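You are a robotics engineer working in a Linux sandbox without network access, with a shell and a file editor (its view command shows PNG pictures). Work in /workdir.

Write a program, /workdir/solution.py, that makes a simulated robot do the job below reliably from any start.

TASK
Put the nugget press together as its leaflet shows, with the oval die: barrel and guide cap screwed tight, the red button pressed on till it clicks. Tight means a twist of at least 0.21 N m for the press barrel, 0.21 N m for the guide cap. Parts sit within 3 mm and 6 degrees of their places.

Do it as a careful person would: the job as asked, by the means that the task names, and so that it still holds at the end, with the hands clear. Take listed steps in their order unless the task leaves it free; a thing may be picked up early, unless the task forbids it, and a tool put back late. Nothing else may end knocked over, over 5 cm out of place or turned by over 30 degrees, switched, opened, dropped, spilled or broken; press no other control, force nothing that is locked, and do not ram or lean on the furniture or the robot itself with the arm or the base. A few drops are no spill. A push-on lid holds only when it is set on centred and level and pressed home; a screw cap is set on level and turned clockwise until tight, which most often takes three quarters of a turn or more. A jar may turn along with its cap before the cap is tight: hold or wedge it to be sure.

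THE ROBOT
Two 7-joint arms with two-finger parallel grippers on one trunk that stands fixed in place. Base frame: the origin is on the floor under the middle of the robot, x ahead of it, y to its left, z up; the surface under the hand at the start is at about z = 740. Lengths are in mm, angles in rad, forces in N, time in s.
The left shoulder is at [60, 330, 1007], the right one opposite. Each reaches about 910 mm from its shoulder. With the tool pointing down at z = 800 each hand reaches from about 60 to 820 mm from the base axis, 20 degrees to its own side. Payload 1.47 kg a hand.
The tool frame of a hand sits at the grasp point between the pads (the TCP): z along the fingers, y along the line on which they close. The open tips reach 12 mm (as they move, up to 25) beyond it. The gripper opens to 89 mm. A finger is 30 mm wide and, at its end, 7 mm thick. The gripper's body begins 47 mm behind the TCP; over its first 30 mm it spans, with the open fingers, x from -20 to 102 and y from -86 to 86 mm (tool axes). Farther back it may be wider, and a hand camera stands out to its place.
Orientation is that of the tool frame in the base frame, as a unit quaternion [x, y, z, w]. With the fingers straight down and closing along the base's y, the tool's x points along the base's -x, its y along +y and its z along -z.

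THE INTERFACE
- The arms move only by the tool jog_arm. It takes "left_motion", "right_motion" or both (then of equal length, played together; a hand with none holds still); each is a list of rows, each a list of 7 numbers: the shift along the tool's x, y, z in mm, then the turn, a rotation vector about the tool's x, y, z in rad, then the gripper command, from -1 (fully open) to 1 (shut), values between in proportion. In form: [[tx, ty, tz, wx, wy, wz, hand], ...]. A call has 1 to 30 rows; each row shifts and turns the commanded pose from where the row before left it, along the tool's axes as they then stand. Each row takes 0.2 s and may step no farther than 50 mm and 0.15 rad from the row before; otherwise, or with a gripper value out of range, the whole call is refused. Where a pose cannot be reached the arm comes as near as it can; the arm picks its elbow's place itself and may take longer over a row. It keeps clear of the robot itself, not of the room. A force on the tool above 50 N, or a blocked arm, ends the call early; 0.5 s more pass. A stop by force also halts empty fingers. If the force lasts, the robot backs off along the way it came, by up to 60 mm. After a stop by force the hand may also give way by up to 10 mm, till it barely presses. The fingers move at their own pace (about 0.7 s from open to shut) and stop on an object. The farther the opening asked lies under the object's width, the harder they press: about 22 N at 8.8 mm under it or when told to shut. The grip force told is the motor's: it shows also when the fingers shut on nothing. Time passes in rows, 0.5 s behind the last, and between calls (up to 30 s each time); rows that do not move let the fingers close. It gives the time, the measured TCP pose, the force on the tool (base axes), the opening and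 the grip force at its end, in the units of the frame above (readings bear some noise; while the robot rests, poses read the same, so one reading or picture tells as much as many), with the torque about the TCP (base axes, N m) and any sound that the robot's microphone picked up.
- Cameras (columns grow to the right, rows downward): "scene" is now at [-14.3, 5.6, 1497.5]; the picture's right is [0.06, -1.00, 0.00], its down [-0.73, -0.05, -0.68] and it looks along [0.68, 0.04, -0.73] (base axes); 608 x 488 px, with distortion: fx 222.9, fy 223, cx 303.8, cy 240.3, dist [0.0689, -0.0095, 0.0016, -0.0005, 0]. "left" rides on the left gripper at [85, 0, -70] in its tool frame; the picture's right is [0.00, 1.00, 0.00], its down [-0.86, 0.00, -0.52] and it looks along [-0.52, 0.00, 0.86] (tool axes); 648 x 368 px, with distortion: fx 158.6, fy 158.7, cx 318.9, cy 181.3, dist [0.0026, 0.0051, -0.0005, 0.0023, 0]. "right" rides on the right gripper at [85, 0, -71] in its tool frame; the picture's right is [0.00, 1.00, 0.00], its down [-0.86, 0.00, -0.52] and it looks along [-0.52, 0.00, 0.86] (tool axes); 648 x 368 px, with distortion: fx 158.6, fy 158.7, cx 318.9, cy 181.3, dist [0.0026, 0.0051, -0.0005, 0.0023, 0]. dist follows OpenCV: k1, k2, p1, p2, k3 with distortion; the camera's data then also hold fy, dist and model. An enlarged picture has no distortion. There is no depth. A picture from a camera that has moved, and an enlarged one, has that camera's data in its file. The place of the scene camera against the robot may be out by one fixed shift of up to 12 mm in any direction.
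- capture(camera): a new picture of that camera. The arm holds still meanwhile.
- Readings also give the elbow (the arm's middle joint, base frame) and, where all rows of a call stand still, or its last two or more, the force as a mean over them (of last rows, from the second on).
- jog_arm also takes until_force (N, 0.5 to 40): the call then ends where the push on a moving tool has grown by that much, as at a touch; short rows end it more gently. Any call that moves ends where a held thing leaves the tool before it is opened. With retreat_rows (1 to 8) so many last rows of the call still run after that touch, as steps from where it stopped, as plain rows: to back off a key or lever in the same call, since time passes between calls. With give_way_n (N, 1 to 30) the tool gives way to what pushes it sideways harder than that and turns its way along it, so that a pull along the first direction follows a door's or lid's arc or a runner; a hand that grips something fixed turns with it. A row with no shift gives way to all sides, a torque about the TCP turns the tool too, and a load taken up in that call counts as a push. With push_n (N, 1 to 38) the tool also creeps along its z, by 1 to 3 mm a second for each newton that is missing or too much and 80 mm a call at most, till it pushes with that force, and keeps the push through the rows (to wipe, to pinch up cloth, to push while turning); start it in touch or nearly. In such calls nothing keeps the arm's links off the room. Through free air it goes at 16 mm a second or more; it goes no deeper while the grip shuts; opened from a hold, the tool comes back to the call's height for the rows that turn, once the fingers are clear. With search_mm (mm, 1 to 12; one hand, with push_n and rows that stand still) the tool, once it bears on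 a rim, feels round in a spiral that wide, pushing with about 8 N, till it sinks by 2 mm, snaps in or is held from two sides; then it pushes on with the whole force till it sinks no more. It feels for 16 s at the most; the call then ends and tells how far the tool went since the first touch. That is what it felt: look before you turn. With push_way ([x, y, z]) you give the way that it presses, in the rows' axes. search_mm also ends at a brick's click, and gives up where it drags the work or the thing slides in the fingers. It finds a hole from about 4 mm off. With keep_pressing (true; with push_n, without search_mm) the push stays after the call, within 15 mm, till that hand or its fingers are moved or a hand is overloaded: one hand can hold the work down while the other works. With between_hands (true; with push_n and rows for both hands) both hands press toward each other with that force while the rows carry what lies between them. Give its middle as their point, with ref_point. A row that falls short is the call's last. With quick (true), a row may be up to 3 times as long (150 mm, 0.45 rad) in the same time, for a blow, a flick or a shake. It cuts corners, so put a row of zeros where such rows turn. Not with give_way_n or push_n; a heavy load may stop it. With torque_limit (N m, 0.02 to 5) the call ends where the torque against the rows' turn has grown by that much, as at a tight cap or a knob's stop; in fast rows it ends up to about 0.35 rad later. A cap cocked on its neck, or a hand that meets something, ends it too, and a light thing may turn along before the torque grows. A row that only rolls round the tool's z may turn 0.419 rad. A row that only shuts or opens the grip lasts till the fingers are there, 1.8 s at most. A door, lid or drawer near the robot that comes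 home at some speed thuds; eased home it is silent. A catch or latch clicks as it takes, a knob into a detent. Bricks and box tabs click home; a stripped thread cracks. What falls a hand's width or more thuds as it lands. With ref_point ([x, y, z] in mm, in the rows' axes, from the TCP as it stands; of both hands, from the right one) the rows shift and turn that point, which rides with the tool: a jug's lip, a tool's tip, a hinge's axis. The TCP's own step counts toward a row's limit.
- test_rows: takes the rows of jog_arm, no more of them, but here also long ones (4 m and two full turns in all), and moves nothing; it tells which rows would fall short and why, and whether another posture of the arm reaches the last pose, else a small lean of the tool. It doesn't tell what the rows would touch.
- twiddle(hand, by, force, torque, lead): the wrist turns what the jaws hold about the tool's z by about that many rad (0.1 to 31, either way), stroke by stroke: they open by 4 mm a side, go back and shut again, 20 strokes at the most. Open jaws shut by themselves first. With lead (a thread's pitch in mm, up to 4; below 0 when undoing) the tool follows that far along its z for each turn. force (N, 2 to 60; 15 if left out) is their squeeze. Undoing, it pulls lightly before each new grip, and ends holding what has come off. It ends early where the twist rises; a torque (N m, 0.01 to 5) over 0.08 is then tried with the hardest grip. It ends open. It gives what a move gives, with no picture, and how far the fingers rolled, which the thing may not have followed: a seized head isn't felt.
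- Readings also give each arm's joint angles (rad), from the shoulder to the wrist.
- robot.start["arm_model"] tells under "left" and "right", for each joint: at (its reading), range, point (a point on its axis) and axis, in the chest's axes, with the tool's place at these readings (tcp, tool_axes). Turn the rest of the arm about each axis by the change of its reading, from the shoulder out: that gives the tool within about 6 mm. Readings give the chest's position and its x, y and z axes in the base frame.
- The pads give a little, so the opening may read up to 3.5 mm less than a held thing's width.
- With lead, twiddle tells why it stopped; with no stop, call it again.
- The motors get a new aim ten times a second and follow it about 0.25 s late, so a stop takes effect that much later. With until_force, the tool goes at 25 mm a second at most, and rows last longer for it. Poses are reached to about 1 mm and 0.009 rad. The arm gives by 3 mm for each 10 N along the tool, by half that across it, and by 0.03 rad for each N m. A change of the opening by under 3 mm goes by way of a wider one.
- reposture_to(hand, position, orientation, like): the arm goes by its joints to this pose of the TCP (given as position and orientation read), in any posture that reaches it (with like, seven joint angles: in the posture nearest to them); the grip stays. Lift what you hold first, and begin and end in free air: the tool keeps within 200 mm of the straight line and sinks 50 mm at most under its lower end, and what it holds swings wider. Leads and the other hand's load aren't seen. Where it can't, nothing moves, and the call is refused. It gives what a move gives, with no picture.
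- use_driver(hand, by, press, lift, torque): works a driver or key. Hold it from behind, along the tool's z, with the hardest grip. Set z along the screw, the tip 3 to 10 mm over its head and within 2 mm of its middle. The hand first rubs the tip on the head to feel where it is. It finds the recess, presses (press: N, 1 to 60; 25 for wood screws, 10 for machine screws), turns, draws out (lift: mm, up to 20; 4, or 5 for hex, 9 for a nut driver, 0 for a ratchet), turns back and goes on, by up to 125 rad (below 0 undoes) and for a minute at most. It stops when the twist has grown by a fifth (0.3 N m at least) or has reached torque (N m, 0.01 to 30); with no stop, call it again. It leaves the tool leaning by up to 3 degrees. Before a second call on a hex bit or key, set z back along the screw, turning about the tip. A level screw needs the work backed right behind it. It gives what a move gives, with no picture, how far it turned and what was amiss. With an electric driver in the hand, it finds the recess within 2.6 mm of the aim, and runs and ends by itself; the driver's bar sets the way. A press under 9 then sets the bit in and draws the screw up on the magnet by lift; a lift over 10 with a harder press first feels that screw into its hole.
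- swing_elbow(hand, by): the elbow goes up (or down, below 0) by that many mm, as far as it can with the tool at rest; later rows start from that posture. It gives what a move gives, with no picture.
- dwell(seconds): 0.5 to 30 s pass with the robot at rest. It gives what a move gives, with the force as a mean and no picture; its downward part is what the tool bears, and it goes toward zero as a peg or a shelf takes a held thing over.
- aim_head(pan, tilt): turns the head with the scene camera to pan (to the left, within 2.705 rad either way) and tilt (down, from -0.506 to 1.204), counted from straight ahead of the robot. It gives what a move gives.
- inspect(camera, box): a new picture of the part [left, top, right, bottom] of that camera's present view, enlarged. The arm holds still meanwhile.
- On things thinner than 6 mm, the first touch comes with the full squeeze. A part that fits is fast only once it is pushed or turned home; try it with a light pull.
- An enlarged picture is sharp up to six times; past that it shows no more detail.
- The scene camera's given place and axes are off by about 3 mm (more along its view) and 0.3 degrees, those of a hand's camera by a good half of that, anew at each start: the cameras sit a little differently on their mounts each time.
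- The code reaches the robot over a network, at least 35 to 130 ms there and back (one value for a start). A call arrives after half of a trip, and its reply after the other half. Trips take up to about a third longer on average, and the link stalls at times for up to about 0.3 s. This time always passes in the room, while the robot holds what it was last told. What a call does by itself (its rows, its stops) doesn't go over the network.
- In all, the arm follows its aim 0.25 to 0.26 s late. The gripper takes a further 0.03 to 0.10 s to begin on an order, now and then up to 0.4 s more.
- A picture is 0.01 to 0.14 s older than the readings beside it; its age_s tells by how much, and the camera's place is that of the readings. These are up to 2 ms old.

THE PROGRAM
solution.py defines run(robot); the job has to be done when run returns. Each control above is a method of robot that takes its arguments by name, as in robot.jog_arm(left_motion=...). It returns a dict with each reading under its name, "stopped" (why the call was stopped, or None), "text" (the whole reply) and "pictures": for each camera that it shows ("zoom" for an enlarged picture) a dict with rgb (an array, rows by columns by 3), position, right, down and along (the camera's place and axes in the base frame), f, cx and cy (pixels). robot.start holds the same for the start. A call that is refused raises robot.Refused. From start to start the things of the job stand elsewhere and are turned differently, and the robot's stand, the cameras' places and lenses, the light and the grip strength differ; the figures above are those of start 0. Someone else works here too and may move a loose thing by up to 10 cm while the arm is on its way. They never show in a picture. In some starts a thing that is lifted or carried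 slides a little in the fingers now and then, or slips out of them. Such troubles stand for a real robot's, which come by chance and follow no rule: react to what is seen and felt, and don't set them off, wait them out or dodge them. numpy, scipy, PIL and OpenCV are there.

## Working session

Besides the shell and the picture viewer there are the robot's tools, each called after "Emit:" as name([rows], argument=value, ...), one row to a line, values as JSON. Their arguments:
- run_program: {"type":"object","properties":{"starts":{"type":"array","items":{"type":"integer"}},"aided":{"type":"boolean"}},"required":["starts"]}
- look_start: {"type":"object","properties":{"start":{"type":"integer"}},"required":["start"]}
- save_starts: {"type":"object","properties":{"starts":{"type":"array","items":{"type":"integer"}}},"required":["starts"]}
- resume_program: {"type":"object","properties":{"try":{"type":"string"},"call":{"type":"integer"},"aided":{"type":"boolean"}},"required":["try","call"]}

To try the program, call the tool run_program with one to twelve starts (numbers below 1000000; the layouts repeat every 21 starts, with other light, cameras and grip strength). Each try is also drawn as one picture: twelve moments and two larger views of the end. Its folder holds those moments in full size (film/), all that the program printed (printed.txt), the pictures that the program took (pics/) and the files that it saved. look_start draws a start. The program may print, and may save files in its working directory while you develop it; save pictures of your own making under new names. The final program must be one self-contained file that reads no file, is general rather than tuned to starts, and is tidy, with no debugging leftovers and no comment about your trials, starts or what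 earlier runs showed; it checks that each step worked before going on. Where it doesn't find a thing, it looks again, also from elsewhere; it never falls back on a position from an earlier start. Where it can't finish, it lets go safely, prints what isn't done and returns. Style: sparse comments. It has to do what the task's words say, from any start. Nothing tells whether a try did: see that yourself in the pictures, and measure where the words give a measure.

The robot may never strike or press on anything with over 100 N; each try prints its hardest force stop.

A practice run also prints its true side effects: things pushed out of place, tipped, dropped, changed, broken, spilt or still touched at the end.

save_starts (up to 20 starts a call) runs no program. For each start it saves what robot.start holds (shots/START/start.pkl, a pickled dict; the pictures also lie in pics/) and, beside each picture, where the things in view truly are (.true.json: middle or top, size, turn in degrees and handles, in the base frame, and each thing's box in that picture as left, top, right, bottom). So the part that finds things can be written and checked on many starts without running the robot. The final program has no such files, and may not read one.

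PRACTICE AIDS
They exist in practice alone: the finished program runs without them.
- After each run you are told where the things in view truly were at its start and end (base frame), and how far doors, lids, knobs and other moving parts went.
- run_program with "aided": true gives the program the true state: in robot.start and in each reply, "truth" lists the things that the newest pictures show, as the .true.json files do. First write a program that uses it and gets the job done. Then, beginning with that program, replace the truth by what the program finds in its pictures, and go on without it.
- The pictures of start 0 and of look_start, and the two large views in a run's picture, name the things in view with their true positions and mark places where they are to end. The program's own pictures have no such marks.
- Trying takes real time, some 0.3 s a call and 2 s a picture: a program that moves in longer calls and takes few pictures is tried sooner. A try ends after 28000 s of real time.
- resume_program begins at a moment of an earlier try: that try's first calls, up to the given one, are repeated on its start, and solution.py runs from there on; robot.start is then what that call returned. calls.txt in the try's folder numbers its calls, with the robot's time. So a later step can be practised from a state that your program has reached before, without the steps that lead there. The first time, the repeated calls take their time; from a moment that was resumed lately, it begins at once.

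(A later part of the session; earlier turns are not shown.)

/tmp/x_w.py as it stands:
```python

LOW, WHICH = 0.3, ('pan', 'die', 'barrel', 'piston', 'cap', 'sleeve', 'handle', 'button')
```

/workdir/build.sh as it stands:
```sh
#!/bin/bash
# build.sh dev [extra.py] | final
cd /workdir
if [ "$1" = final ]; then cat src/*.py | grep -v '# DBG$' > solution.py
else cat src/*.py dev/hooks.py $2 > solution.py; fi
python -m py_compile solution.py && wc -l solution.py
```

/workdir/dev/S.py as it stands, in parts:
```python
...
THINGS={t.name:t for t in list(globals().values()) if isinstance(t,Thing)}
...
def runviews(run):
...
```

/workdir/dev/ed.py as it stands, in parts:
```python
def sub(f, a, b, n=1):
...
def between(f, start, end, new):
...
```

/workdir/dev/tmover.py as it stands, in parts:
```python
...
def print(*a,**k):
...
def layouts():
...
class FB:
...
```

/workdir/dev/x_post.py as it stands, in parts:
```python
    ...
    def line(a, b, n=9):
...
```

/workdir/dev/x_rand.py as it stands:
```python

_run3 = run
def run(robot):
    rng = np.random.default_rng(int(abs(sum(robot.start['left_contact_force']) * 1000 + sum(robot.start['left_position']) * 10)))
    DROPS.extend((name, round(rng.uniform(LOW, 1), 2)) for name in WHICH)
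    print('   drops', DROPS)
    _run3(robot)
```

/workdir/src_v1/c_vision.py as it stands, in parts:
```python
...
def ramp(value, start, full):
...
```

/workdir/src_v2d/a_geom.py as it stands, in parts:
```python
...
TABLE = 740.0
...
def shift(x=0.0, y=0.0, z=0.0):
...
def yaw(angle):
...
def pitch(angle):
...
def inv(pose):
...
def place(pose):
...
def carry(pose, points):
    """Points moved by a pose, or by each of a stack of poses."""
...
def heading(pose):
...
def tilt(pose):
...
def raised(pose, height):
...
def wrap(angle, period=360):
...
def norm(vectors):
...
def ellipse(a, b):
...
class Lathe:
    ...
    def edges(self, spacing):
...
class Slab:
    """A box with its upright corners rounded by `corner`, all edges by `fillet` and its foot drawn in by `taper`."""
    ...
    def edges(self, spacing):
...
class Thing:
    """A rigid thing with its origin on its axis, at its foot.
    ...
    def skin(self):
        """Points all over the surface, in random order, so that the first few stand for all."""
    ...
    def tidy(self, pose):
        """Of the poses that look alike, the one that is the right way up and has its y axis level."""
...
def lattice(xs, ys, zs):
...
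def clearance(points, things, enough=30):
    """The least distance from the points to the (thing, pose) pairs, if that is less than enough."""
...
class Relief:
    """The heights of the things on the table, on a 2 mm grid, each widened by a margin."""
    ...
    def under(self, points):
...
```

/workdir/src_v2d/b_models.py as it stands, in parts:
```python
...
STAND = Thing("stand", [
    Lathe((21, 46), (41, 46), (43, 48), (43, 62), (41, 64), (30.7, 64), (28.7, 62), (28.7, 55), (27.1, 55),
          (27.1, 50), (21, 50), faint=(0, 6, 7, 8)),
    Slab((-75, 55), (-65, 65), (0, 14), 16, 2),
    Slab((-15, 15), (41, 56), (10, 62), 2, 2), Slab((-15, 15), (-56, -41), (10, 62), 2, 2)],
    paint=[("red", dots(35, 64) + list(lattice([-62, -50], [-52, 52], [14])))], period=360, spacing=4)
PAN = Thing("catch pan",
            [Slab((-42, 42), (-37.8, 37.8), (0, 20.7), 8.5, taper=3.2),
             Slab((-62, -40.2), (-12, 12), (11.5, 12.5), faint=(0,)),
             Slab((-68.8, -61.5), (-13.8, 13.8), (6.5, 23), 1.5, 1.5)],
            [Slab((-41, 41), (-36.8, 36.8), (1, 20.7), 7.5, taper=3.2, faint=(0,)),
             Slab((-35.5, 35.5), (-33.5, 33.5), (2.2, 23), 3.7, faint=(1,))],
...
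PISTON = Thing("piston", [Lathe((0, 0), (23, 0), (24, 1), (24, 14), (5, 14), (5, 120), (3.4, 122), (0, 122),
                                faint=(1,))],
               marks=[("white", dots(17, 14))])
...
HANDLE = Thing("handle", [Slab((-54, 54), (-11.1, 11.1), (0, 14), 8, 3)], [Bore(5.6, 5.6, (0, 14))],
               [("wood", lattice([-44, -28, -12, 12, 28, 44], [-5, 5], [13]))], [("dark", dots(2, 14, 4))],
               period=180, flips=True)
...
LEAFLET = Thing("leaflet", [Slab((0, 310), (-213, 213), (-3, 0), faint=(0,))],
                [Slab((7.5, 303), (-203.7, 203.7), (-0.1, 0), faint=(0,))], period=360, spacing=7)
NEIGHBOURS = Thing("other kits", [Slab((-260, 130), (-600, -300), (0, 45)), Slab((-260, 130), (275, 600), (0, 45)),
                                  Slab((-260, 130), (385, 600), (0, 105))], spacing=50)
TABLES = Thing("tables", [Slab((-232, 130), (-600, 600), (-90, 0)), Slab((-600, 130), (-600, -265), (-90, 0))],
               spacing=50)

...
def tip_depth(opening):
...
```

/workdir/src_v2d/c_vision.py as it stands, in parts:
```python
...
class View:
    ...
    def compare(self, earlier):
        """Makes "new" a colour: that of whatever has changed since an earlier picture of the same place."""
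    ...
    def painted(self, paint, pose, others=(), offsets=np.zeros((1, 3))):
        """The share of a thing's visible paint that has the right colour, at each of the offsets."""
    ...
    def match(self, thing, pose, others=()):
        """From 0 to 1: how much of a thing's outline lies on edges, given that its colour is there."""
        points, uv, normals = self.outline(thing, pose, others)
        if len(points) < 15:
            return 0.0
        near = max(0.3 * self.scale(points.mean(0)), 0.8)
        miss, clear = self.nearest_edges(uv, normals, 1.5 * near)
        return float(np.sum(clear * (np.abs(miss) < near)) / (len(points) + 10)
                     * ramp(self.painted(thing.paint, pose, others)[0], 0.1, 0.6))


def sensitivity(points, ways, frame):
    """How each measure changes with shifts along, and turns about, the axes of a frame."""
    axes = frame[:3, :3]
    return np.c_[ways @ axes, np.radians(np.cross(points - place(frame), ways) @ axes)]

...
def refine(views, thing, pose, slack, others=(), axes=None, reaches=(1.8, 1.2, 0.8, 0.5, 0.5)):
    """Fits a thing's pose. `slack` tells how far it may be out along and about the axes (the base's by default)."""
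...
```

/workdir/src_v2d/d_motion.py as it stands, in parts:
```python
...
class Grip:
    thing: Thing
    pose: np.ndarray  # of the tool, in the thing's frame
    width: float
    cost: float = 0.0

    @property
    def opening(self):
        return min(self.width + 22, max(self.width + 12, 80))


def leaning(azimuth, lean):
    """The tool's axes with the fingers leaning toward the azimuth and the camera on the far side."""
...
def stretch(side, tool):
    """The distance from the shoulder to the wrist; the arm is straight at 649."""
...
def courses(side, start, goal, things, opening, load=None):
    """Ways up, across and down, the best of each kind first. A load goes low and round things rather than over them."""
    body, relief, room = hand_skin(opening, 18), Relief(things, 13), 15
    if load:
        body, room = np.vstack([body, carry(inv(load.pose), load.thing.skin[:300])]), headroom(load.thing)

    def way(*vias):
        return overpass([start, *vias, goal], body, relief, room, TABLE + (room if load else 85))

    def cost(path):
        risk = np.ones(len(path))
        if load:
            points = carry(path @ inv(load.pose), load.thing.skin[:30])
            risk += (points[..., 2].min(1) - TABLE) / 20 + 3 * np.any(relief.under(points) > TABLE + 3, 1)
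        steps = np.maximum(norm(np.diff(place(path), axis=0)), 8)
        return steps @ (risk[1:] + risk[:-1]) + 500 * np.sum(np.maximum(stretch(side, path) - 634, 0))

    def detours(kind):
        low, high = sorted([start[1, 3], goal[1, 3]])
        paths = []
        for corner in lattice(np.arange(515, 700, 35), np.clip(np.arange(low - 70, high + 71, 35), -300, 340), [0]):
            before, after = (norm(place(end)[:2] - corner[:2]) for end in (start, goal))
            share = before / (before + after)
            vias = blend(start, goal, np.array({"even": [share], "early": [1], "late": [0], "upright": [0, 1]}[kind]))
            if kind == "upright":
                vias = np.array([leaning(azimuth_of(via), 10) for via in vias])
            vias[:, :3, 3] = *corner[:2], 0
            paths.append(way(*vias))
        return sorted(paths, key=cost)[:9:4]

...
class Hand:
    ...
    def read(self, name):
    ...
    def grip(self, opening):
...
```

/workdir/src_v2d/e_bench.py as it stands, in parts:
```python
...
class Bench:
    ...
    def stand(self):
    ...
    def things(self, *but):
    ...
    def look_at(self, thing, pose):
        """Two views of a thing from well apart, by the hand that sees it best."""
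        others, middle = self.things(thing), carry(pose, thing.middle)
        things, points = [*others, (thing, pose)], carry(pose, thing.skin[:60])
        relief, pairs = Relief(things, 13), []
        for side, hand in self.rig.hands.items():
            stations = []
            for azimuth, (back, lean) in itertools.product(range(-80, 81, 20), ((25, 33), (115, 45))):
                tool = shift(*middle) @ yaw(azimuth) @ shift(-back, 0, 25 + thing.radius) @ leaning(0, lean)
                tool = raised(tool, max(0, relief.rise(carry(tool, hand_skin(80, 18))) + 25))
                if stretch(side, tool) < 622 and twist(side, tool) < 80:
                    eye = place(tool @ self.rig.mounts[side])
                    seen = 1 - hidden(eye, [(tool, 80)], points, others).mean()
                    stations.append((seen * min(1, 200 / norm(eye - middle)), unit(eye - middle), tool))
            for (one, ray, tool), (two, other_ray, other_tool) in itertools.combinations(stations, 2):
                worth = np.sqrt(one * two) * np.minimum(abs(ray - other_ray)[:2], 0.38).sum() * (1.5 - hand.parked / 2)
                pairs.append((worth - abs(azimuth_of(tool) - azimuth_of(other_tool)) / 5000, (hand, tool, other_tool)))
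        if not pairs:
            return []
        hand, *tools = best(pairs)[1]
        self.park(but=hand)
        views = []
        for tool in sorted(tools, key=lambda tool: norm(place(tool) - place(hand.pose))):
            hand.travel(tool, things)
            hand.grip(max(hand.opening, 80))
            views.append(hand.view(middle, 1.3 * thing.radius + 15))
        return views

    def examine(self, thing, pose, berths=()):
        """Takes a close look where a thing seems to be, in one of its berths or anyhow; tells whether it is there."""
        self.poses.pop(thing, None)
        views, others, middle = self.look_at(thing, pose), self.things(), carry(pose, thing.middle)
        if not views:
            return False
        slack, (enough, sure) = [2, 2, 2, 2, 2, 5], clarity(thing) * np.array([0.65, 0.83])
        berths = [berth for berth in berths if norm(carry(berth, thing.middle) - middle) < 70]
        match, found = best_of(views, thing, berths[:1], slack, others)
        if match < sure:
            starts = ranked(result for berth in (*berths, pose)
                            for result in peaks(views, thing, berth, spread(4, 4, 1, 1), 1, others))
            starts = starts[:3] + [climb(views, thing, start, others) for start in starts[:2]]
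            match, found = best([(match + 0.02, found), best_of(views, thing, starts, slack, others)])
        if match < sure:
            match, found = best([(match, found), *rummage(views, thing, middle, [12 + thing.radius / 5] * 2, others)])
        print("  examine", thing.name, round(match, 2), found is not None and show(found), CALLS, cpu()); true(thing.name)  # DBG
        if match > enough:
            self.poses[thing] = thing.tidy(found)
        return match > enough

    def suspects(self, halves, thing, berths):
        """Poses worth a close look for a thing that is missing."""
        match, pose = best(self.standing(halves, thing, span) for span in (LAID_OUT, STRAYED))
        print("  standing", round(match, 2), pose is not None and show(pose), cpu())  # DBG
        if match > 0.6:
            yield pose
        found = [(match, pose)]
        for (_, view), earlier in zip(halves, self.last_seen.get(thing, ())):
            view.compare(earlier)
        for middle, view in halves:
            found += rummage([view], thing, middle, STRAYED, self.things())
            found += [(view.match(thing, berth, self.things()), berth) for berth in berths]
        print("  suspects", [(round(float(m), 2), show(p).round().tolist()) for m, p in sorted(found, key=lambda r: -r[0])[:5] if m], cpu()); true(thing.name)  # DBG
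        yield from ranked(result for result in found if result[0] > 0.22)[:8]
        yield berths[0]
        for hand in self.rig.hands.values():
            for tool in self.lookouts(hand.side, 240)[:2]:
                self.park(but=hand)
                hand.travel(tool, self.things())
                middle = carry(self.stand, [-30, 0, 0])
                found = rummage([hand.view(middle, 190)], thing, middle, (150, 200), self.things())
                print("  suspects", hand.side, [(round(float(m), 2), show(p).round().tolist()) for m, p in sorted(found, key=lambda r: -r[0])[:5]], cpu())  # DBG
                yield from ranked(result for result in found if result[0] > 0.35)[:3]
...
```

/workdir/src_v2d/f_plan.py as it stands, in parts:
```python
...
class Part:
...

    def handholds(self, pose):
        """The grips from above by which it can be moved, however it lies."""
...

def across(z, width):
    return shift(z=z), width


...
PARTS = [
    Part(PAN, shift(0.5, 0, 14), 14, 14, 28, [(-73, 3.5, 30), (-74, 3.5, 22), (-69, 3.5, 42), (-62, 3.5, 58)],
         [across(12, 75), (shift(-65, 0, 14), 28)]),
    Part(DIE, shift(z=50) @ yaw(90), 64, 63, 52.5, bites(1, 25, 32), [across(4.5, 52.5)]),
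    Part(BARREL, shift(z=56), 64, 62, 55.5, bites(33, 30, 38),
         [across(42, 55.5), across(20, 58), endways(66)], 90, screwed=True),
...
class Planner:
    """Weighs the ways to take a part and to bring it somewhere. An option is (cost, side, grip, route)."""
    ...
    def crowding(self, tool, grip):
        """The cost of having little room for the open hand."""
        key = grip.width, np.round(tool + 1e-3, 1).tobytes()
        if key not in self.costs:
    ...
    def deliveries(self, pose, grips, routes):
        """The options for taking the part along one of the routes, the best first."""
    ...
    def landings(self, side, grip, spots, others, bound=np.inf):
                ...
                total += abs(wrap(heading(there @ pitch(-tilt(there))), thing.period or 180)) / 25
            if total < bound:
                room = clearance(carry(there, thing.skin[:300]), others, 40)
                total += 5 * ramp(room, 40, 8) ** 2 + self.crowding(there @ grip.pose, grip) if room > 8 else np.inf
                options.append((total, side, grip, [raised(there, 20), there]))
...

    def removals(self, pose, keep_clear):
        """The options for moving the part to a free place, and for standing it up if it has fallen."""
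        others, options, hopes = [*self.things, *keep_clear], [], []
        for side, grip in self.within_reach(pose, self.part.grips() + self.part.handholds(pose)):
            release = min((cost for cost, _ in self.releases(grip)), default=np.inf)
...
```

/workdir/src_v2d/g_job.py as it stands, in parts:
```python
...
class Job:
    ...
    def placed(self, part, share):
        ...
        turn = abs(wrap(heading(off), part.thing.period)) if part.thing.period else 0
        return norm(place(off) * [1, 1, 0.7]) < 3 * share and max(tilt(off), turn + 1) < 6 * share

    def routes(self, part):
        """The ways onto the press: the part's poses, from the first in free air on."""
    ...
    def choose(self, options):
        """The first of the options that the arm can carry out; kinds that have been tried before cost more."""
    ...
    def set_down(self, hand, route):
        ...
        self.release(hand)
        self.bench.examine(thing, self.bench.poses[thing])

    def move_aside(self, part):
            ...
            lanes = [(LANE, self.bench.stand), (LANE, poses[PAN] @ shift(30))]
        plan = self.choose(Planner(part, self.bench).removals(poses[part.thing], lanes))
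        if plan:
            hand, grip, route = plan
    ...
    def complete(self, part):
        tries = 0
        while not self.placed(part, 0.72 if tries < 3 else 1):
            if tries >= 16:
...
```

```bash
cd /workdir; cat > /tmp/die.py <<'E'
exec(open('/workdir/dev/S.py').read())
import re
for f in sorted(glob.glob('/workdir/runs/03[0135]*/log.txt')):
    run=f.split('/')[3]; ls=open(f).read().split('\n'); Ls=runviews(run)
    for i,l in enumerate(ls):
        m=re.match(r'  examine (oval die|handle) (\d\.\d+) \[(.*?)\] \[(\d+)\]',l)
        if not m or m[1]!='oval die': continue
        th=THINGS[m[1]]; p=[float(x) for x in m[3].split()]; n=int(m[4])
        if abs(p[0]-723)>4 or p[4]>6 or p[2]>793: continue
        k=max(j for j,x in enumerate(Ls) if x.n<=n)
        if k+1>=len(Ls) or th.name not in Ls[k+1].e['poses']: continue
        pose=Ls[k+1].e['poses'][th.name]; st=Ls[k+1].e['poses']['stand']
        mm=re.match(r'      true (.*) \[(.*)\] (\S+) (\S+) \[',ls[i+1])
        if not mm: continue
        tr=wrap(float(mm[3])-90,180)
        vs=[Ls[k-1].v,Ls[k].v]; oth=Ls[k].things
        flat=shift(*place(pose))@yaw(heading(pose))
        a=refine(vs,th,flat,[2,2,2,.3,.3,5],oth)
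        b=[heading(refine([v],th,a,[1,1,.1,.01,.01,5],oth,reaches=(.8,.5,.5,.5))) for v in vs]
        print(run,'true',tr,'meas %.1f (tilt %.1f) stand %.1f | flat %.1f | single'%(wrap(heading(pose)-90,180),tilt(pose),heading(st),wrap(heading(a)-90,180)),wrap(np.array(b)-90,180).round(1))
        Ls[k-1]._v=Ls[k]._v=None
E
python /tmp/die.py
```

```text
030_start101 true 0.0 meas -0.4 (tilt 1.3) stand 0.1 | flat -0.4 | single [-0.6  0. ]
030_start102 true 0.0 meas -0.4 (tilt 1.0) stand -0.1 | flat -0.7 | single [-0.8 -0.4]
030_start103 true -2.0 meas -1.5 (tilt 0.6) stand 0.1 | flat -2.0 | single [-1.9 -2.3]
030_start105 true 0.0 meas -1.0 (tilt 1.5) stand -0.1 | flat -1.3 | single [-1.1 -1.7]
030_start23 true 1.0 meas 0.8 (tilt 1.0) stand 0.0 | flat 1.0 | single [1.1 1. ]
030_start28 true -1.0 meas -1.7 (tilt 1.0) stand -0.1 | flat -2.2 | single [-1.3 -1.9]
031_start12 true -2.0 meas -1.8 (tilt 1.5) stand -0.1 | flat -2.1 | single [-2.3 -1.9]
031_start13 true -1.0 meas -0.7 (tilt 0.8) stand -0.1 | flat -1.5 | single [-1.1 -1.6]
031_start16 true 0.0 meas -1.1 (tilt 0.6) stand -0.1 | flat -0.9 | single [-0.5 -1.2]
031_start17 true 4.0 meas 2.6 (tilt 2.0) stand -0.0 | flat 3.5 | single [3.9 4. ]
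031_start5 true 0.0 meas -0.1 (tilt 1.2) stand -0.0 | flat 0.1 | single [ 0.  -0.4]
031_start7 true 5.0 meas 3.6 (tilt 1.0) stand -0.0 | flat 3.8 | single [3.3 4.2]
033_start106 true 2.0 meas 1.0 (tilt 0.8) stand -0.1 | flat 1.5 | single [1.5 0.8]
033_start108 true -1.0 meas -0.9 (tilt 0.8) stand 0.1 | flat -0.8 | single [-0.7 -1.4]
033_start109 true -1.0 meas -1.0 (tilt 0.7) stand -0.1 | flat -1.0 | single [-1.  -1.3]
033_start110 true 0.0 meas -0.1 (tilt 1.5) stand -0.1 | flat 0.1 | single [ 0. -0.]
033_start111 true -2.0 meas -1.8 (tilt 1.2) stand -0.1 | flat -2.1 | single [-2.2 -1.9]
033_start113 true -1.0 meas -0.6 (tilt 1.2) stand 0.0 | flat -0.5 | single [-0.6 -0.7]
033_start114 true -2.0 meas -2.1 (tilt 1.3) stand 0.1 | flat -2.3 | single [-2.3 -2.2]
035_start115 true 0.0 meas -0.9 (tilt 1.2) stand 0.1 | flat -0.9 | single [-1.1 -0.9]
035_start116 true 1.0 meas 0.5 (tilt 1.0) stand 0.0 | flat 0.8 | single [0.9 0.5]
035_start119 true -2.0 meas -2.2 (tilt 0.6) stand -0.0 | flat -2.3 | single [-2.2 -2.7]
035_start120 true 2.0 meas 0.9 (tilt 1.6) stand 0.0 | flat 1.1 | single [1.1 1.7]
035_start121 true 0.0 meas -0.3 (tilt 1.5) stand -0.1 | flat -0.9 | single [-0.2 -0.5]
035_start123 true 2.0 meas 1.1 (tilt 2.0) stand 0.1 | flat 2.2 | single [2.1 2.6]
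035_start124 true 5.0 meas 3.7 (tilt 1.9) stand -0.0 | flat 4.3 | single [3.9 4.8]
```

```bash
cd /workdir; cat dev/ed.py; cat > /tmp/e1.py <<'E'
exec(open('/workdir/dev/ed.py').read())
sub('c_vision.py','''                     * ramp(self.painted(thing.paint, pose, others)[0], 0.1, 0.6))
''','''                     * ramp(self.painted(thing.paint, pose, others)[0], 0.1, 0.6))

    def chance(self, thing, pose, others):
        """The match of poses a little off, which is high where the picture is full of edges."""
        return np.mean([self.match(thing, shift(*self.pose[:3, :2] @ off) @ pose, others)
                        for off in ellipse(3, 3)[11::45]])
''')
sub('e_bench.py','''        if match > enough:
            self.poses[thing] = thing.tidy(found)
        return match > enough
''','''        if match > enough and match > 0.15 + np.mean([view.chance(thing, found, others) for view in views]):
            self.poses[thing] = thing.tidy(found)
        return thing in self.poses
''')
sub('e_bench.py','''        found = [(match, pose)]
        for (_, view), earlier in zip(halves, self.last_seen.get(thing, ())):
            view.compare(earlier)
''','''        found = [(0.7 * match, pose)]
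        for (_, view), earlier in zip(halves, self.last_seen.get(thing, ())):
            view.compare(earlier)
''')
sub('g_job.py','''max(tilt(off), turn + 1) < 6 * share''','''max(tilt(off), 1.35 * turn) < 6 * share''')
sub('g_job.py','''0.72 if tries < 3 else 1''','''0.72 if tries < 6 else 1''')
sub('g_job.py','''        self.bench.examine(thing, self.bench.poses[thing])
''','''        pose = self.bench.poses[thing]
        self.bench.examine(thing, raised(pose, TABLE - carry(pose, thing.skin)[:, 2].min()))
''')
sub('f_plan.py','''            if total < bound:
                room = clearance(carry(there, thing.skin[:300]), others, 40)
''','''            points = carry(there, thing.skin[:300])
            if total < bound and carry(inv(self.stand), points)[:, 0].min() > TABLES.solids[0].middle[0] - 160:
                room = clearance(points, others, 40)
''')
E
python /tmp/e1.py
```

```text
def sub(f, a, b, n=1):
    f='/workdir/src/'+f if not f.startswith('/') else f
    s=open(f).read()
    assert s.count(a)>=1, (f,a)
    assert n==0 or s.count(a)==n, (f,a,s.count(a))
    open(f,'w').write(s.replace(a,b))
def between(f, start, end, new):
    f='/workdir/src/'+f if not f.startswith('/') else f
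    s=open(f).read()
    assert s.count(start)==1,(f,start,s.count(start))
    i=s.index(start); j=s.index(end,i+1) if end else len(s)
    open(f,'w').write(s[:i]+new+s[j:])
```

```bash
cd /workdir; cat > /tmp/e2.py <<'E'
exec(open('/workdir/dev/ed.py').read())
sub('f_plan.py','TABLES.solids[0].middle[0] - 160','TABLE_EDGE + 25')
sub('b_models.py','''TABLES = Thing("tables", [Slab((-232, 130), (-600, 600), (-90, 0)), Slab((-600, 130), (-600, -265), (-90, 0))],
               spacing=50)''','''TABLE_EDGE = -232
TABLES = Thing("tables", [Slab((TABLE_EDGE, 130), (-600, 600), (-90, 0)), Slab((-600, 130), (-600, -265), (-90, 0))],
               spacing=50)''')
sub('e_bench.py','relief, pairs = Relief(things, 13), []','relief, pairs = Relief([*things, (NEIGHBOURS, self.stand)], 13), []')
sub('d_motion.py','''    cost: float = 0.0

    @property
    def opening(self):
        return min(self.width + 22, max(self.width + 12, 80))
''','''    cost: float = 0.0
    play: float = 22.0

    @property
    def opening(self):
        return min(self.width + self.play, max(self.width + 12, 80))
''')
between('f_plan.py','    def handholds(self, pose):','\n\ndef across','''    def handholds(self, pose, snug):
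        """The grips from above by which it can be moved, however it lies; `snug` ones get into tight corners."""
        azimuths = [0, 180] if self.thing in (PAN, HANDLE) else np.arange(0, 360, 20)
        offsets, depths, play = ((0, -7, 7, -13, 13), (8, 4, 1), 8) if snug else ((0, -9, 9), (8, 4), 22)
        grips = []
        for (frame, width), x, depth in itertools.product(self.holds, offsets, depths):
            tools = yaw(azimuths)[:, None] @ frame @ leaning(0, np.arange(0, 360, 10))
            for tool in tools.reshape(-1, 4, 4) @ shift(x, 0, depth - tip_depth(width)):
                _, roll, down = (pose @ tool)[2, :3]
                if abs(roll) < 0.45 and down < -0.25:
                    grips.append(Grip(self.thing, tool, width, 1 + 6 * abs(roll) + abs(x) / 15 + 3 / depth, play))
        return grips
''')
sub('f_plan.py','key = grip.width, np.round','key = grip.opening, np.round')
sub('f_plan.py','def removals(self, pose, keep_clear):','def removals(self, pose, keep_clear, snug=False):')
sub('f_plan.py','self.part.handholds(pose))','self.part.handholds(pose, snug))')
E
python /tmp/e2.py
cat > dev/ttuck.py <<'E'
# offline: parts lying against other things; is there a way to take them?
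exec(open('/workdir/dev/tmover.py').read().split("if __name__")[0])
L=layouts(); rng=np.random.default_rng(int(sys.argv[1])); tally=Counter()
names=sys.argv[3:]
for rep in range(int(sys.argv[2])):
    for k,part in enumerate(PARTS):
        if part.thing.name.split()[-1] not in names: continue
        th=part.thing
        st=rng.choice(sorted(L)); poses=dict(L[st]); stand=poses[STAND]
        for q in PARTS[:k]: poses[q.thing]=stand@q.seat
        others=[(t,q) for t,q in poses.items() if t is not th]
        tl=rng.choice([0,180]+[part.side]*4*bool(part.side)) if th is not PISTON else 100
        while True:
            p=yaw(rng.uniform(0,360))@pitch(tl); p=shift(*-carry(p,th.middle))@p
            p=stand@shift(rng.uniform(-200,110),rng.uniform(-220,220))@p
            p=raised(p,TABLE-carry(p,th.skin)[:,2].min())
            pts=carry(p,th.skin[:400])
            if 0<clearance(pts,others)<6 and carry(inv(poses[LEAFLET]),pts)[:,2].min()>0: break
        p=th.tidy(p); poses[th]=p
        by=min(others,key=lambda o:clearance(pts,[o]))[0].name
        job=Job.__new__(Job); job.bench=FB(poses); job.done=PARTS[:k]
        pl=Planner(part,job.bench); t=time.time()
        r='direct' if pl.deliveries(p,part.grips(),job.routes(part)) else 'aside' if pl.removals(p,[]) else 'snug' if pl.removals(p,[],True) else 'NONE'
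        tally[th.name,r]+=1
        if r in('snug','NONE'): print(r,th.name,'tilt',tl,'by',by,'rel',carry(inv(stand)@p,th.middle).round(),'axis',round(np.degrees(np.arctan2(p[1,2],p[0,2]))),'t',round(time.time()-t))
print(sorted(tally.items()))
E
(python dev/ttuck.py 1 40 sleeve > /tmp/t1.txt 2>&1 &  python dev/ttuck.py 2 40 button > /tmp/t2.txt 2>&1; wait); cat /tmp/t1.txt /tmp/t2.txt
```

```text
NONE sleeve tilt 90 by leaflet rel [ 77. -34.   9.] axis -6 t 2
snug sleeve tilt 90 by handle rel [ -44. -213.    9.] axis -43 t 3
NONE sleeve tilt 0 by leaflet rel [ 71. -36.   7.] axis 141 t 2
NONE sleeve tilt 90 by leaflet rel [ 75. 179.  10.] axis -70 t 1
snug sleeve tilt 90 by stand rel [22. 77. 10.] axis -35 t 3
NONE sleeve tilt 0 by stand rel [ 65. -30.   7.] axis -173 t 3
NONE sleeve tilt 90 by stand rel [ 67. -48.   9.] axis 68 t 4
NONE sleeve tilt 90 by leaflet rel [75.  1.  9.] axis 32 t 2
snug sleeve tilt 90 by stand rel [ 11. -79.   9.] axis 22 t 8
snug sleeve tilt 90 by stand rel [-27. -80.  10.] axis -14 t 3
NONE sleeve tilt 90 by leaflet rel [75. 69.  9.] axis -40 t 1
NONE sleeve tilt 90 by leaflet rel [74. 24.  9.] axis 128 t 4
NONE sleeve tilt 90 by leaflet rel [75. 73.  9.] axis -12 t 1
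snug sleeve tilt 90 by stand rel [ -2. -78.   9.] axis 7 t 8
snug sleeve tilt 180 by leaflet rel [ 69. -75.   7.] axis -153 t 5
[(('sleeve', 'NONE'), 9), (('sleeve', 'aside'), 18), (('sleeve', 'direct'), 7), (('sleeve', 'snug'), 6)]
NONE button tilt 90 by stand rel [63. 64. 10.] axis -114 t 2
NONE button tilt 90 by leaflet rel [77. 50. 10.] axis 159 t 2
NONE button tilt 90 by leaflet rel [74. 26. 10.] axis 16 t 2
NONE button tilt 90 by leaflet rel [ 70. -39.  10.] axis 40 t 3
NONE button tilt 0 by stand rel [60. 72.  8.] axis 127 t 3
snug button tilt 90 by leaflet rel [64. 86. 10.] axis 174 t 2
NONE button tilt 180 by leaflet rel [ 68. -14.   8.] axis -66 t 3
NONE button tilt 90 by leaflet rel [ 67. 177.  10.] axis -57 t 2
NONE button tilt 90 by leaflet rel [72. 58. 10.] axis 163 t 2
snug button tilt 90 by leaflet rel [  69. -120.   11.] axis 163 t 3
snug button tilt 180 by leaflet rel [71. 98.  8.] axis -1 t 3
NONE button tilt 90 by stand rel [68.  4. 10.] axis 92 t 4
NONE button tilt 90 by leaflet rel [79. 42. 11.] axis 88 t 4
NONE button tilt 90 by leaflet rel [ 71. -33.  11.] axis 171 t 2
snug button tilt 90 by die board rel [-78. 160.  11.] axis -102 t 4
snug button tilt 90 by stand rel [ 36. -80.  10.] axis -131 t 4
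NONE button tilt 0 by leaflet rel [ 70. -56.   8.] axis 86 t 4
NONE button tilt 90 by stand rel [68. 49. 10.] axis 47 t 4
[(('button', 'NONE'), 13), (('button', 'aside'), 17), (('button', 'direct'), 5), (('button', 'snug'), 5)]
```

```bash
cd /workdir; cat > /tmp/e3.py <<'E'
exec(open('/workdir/dev/ed.py').read())
sub('d_motion.py','''    """Ways up, across and down, the best of each kind first. A load goes low and round things rather than over them."""
''','''    """Ways up, across and down, the best of each kind first.

    A load goes low and round things, and rises beside the press, from where it would not fall toward the table's edge.
    """
''')
sub('d_motion.py','''            risk += (points[..., 2].min(1) - TABLE) / 20 + 3 * np.any(relief.under(points) > TABLE + 3, 1)
''','''            height, ahead = points[..., 2].min(1) - TABLE, dict(things)[STAND][0, 3] - points[..., 0].mean(1)
            risk += height / 20 + 3 * np.any(relief.under(points) > TABLE + 3, 1)
            risk += 20 * ramp(height, 50, 180) * ramp(ahead, 5, 40)
''')
sub('d_motion.py','''        low, high = sorted([start[1, 3], goal[1, 3]])
        paths = []
        for corner in lattice(np.arange(515, 700, 35), np.clip(np.arange(low - 70, high + 71, 35), -300, 340), [0]):
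''','''        low, high = np.sort([start[1, 3], goal[1, 3]]) + np.array([-1, 1]) * (140 if load else 70)
        paths = []
        for corner in lattice(np.arange(510, 730, 35), np.clip(np.arange(low, high + 1, 35), -300, 340), [0]):
''')
sub('g_job.py','''        plan = self.choose(Planner(part, self.bench).removals(poses[part.thing], lanes))
''','''        planner, pose = Planner(part, self.bench), poses[part.thing]
        plan = self.choose(planner.removals(pose, lanes, False)) or self.choose(planner.removals(pose, lanes, True))
''')
sub('f_plan.py','def removals(self, pose, keep_clear, snug=False):','def removals(self, pose, keep_clear, snug):')
E
python /tmp/e3.py; sed -i 's/removals(p,\[\])/removals(p,[],False)/g' dev/ttuck.py dev/tmover.py
cat > dev/tway.py <<'E'
exec(open('/workdir/dev/tmover.py').read().split("if __name__")[0])
L=layouts(); ims=[]
for st in map(int,sys.argv[1:]):
    im=np.full((330,700,3),255,np.uint8); poses=dict(L[st]); stand=poses[STAND]
    px=lambda p:np.c_[350-(p[:,1]-stand[1,3]),830-p[:,0]].astype(np.int32)
    for t,q in poses.items():
        if t is not LEAFLET: cv2.fillConvexPoly(im,cv2.convexHull(px(carry(q,t.skin[:400]))),(225,225,225))
    for k,part in enumerate(PARTS):
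        if k:
            job=Job.__new__(Job); job.bench=FB(poses); job.done=PARTS[:k]
            d=Planner(part,job.bench).deliveries(poses[part.thing],part.grips(),job.routes(part))
            if d:
                _,side,grip,route=d[0]; t=time.time()
                path=next(courses(side,raised(poses[part.thing]@grip.pose,12),route[0]@grip.pose,job.bench.things(part.thing),round(grip.width),grip))
                p=place(path@inv(grip.pose)); print(st,part.thing.name,side,'t %.1f'%(time.time()-t),'len',round(norm(np.diff(p,axis=0)).sum()),'stretch',round(stretch(side,path).max()))
                for a,b,z in zip(px(p),px(p)[1:],p[1:,2]): cv2.line(im,tuple(a),tuple(b),(int(255*(1-ramp(z,760,900))),0,int(255*ramp(z,760,900))),2)
                cv2.putText(im,part.thing.name.split()[-1],tuple(px(p)[0]),0,.45,(0,100,0),1)
        poses[part.thing]=stand@part.seat
    ims.append(im)
cv2.imwrite('/tmp/ways.png',np.vstack([np.hstack(ims[i:i+2]) for i in range(0,len(ims),2)]))
E
python dev/tway.py 1 2 5 7 12 16 | tail -22
```

```text
5 button left t 0.2 len 449 stretch 562
7 oval die left t 0.2 len 239 stretch 549
7 barrel left t 0.3 len 198 stretch 551
7 piston left t 0.4 len 282 stretch 557
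7 guide cap left t 0.3 len 394 stretch 587
7 sleeve right t 0.4 len 404 stretch 589
7 handle left t 0.5 len 357 stretch 609
7 button left t 0.4 len 371 stretch 590
12 oval die left t 0.2 len 216 stretch 582
12 barrel right t 0.2 len 188 stretch 599
12 piston left t 0.4 len 306 stretch 586
12 guide cap right t 0.3 len 419 stretch 564
12 sleeve right t 0.2 len 504 stretch 535
12 handle right t 0.3 len 364 stretch 614
12 button left t 0.4 len 408 stretch 620
16 oval die right t 0.4 len 269 stretch 588
16 barrel right t 0.3 len 249 stretch 549
16 piston right t 0.5 len 292 stretch 587
16 guide cap right t 0.3 len 393 stretch 544
16 sleeve right t 0.3 len 387 stretch 523
16 handle right t 0.5 len 328 stretch 614
16 button right t 0.5 len 368 stretch 558
```

View /tmp/ways.png

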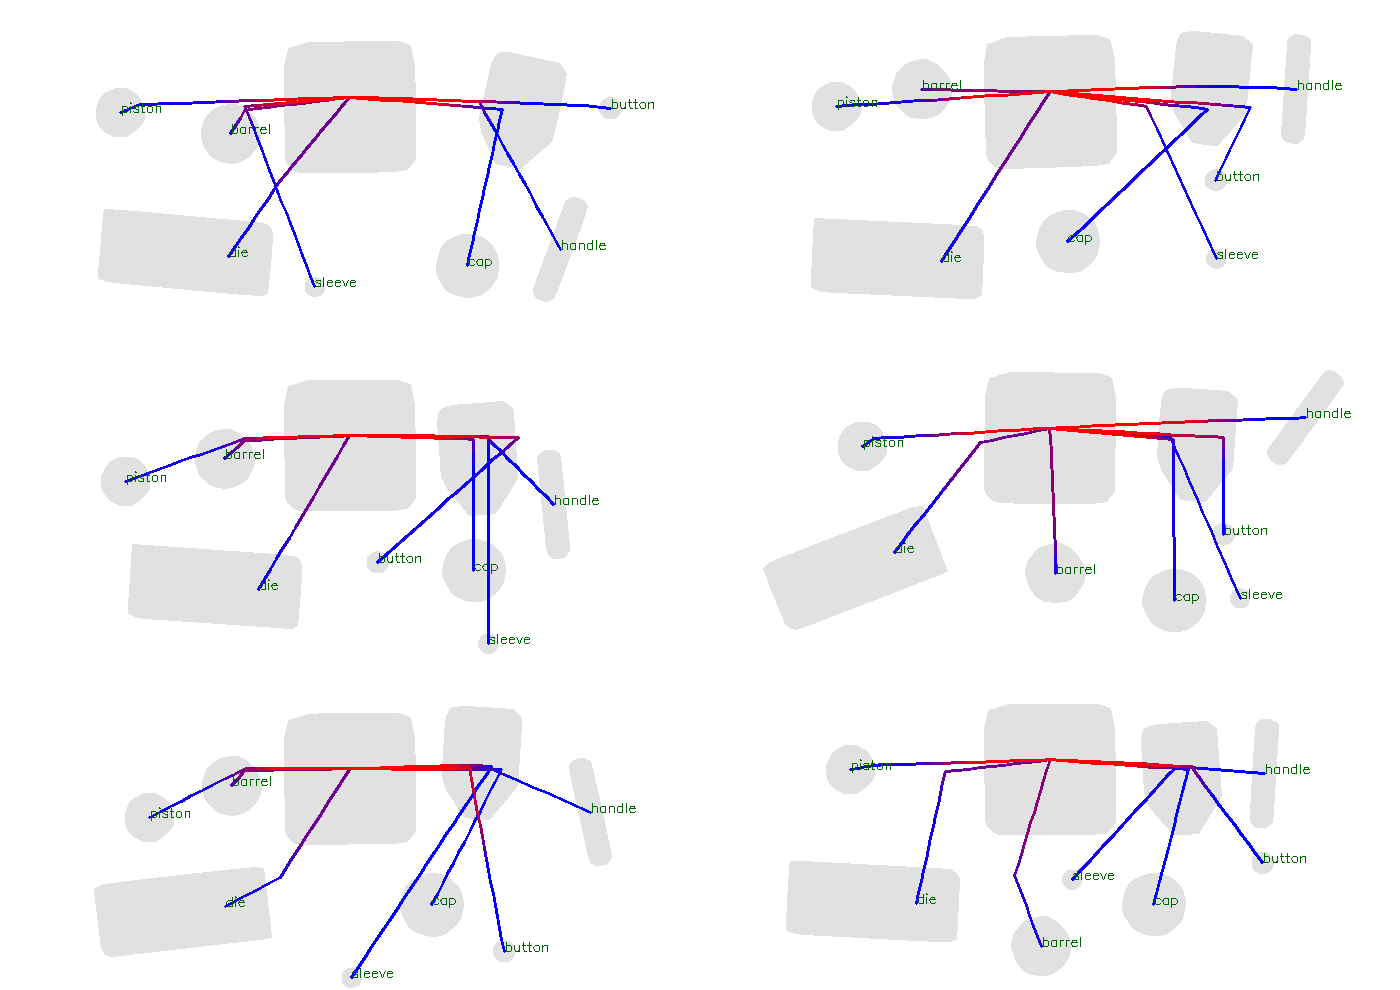

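```bash
cd /workdir; echo "LOW, WHICH = 0.6, ('cap', 'sleeve', 'sleeve', 'button', 'button')" > /tmp/x_w.py; python dev/mk.py drop dev/x_rand.py /tmp/x_w.py
```

```text
1955 solution.py
```

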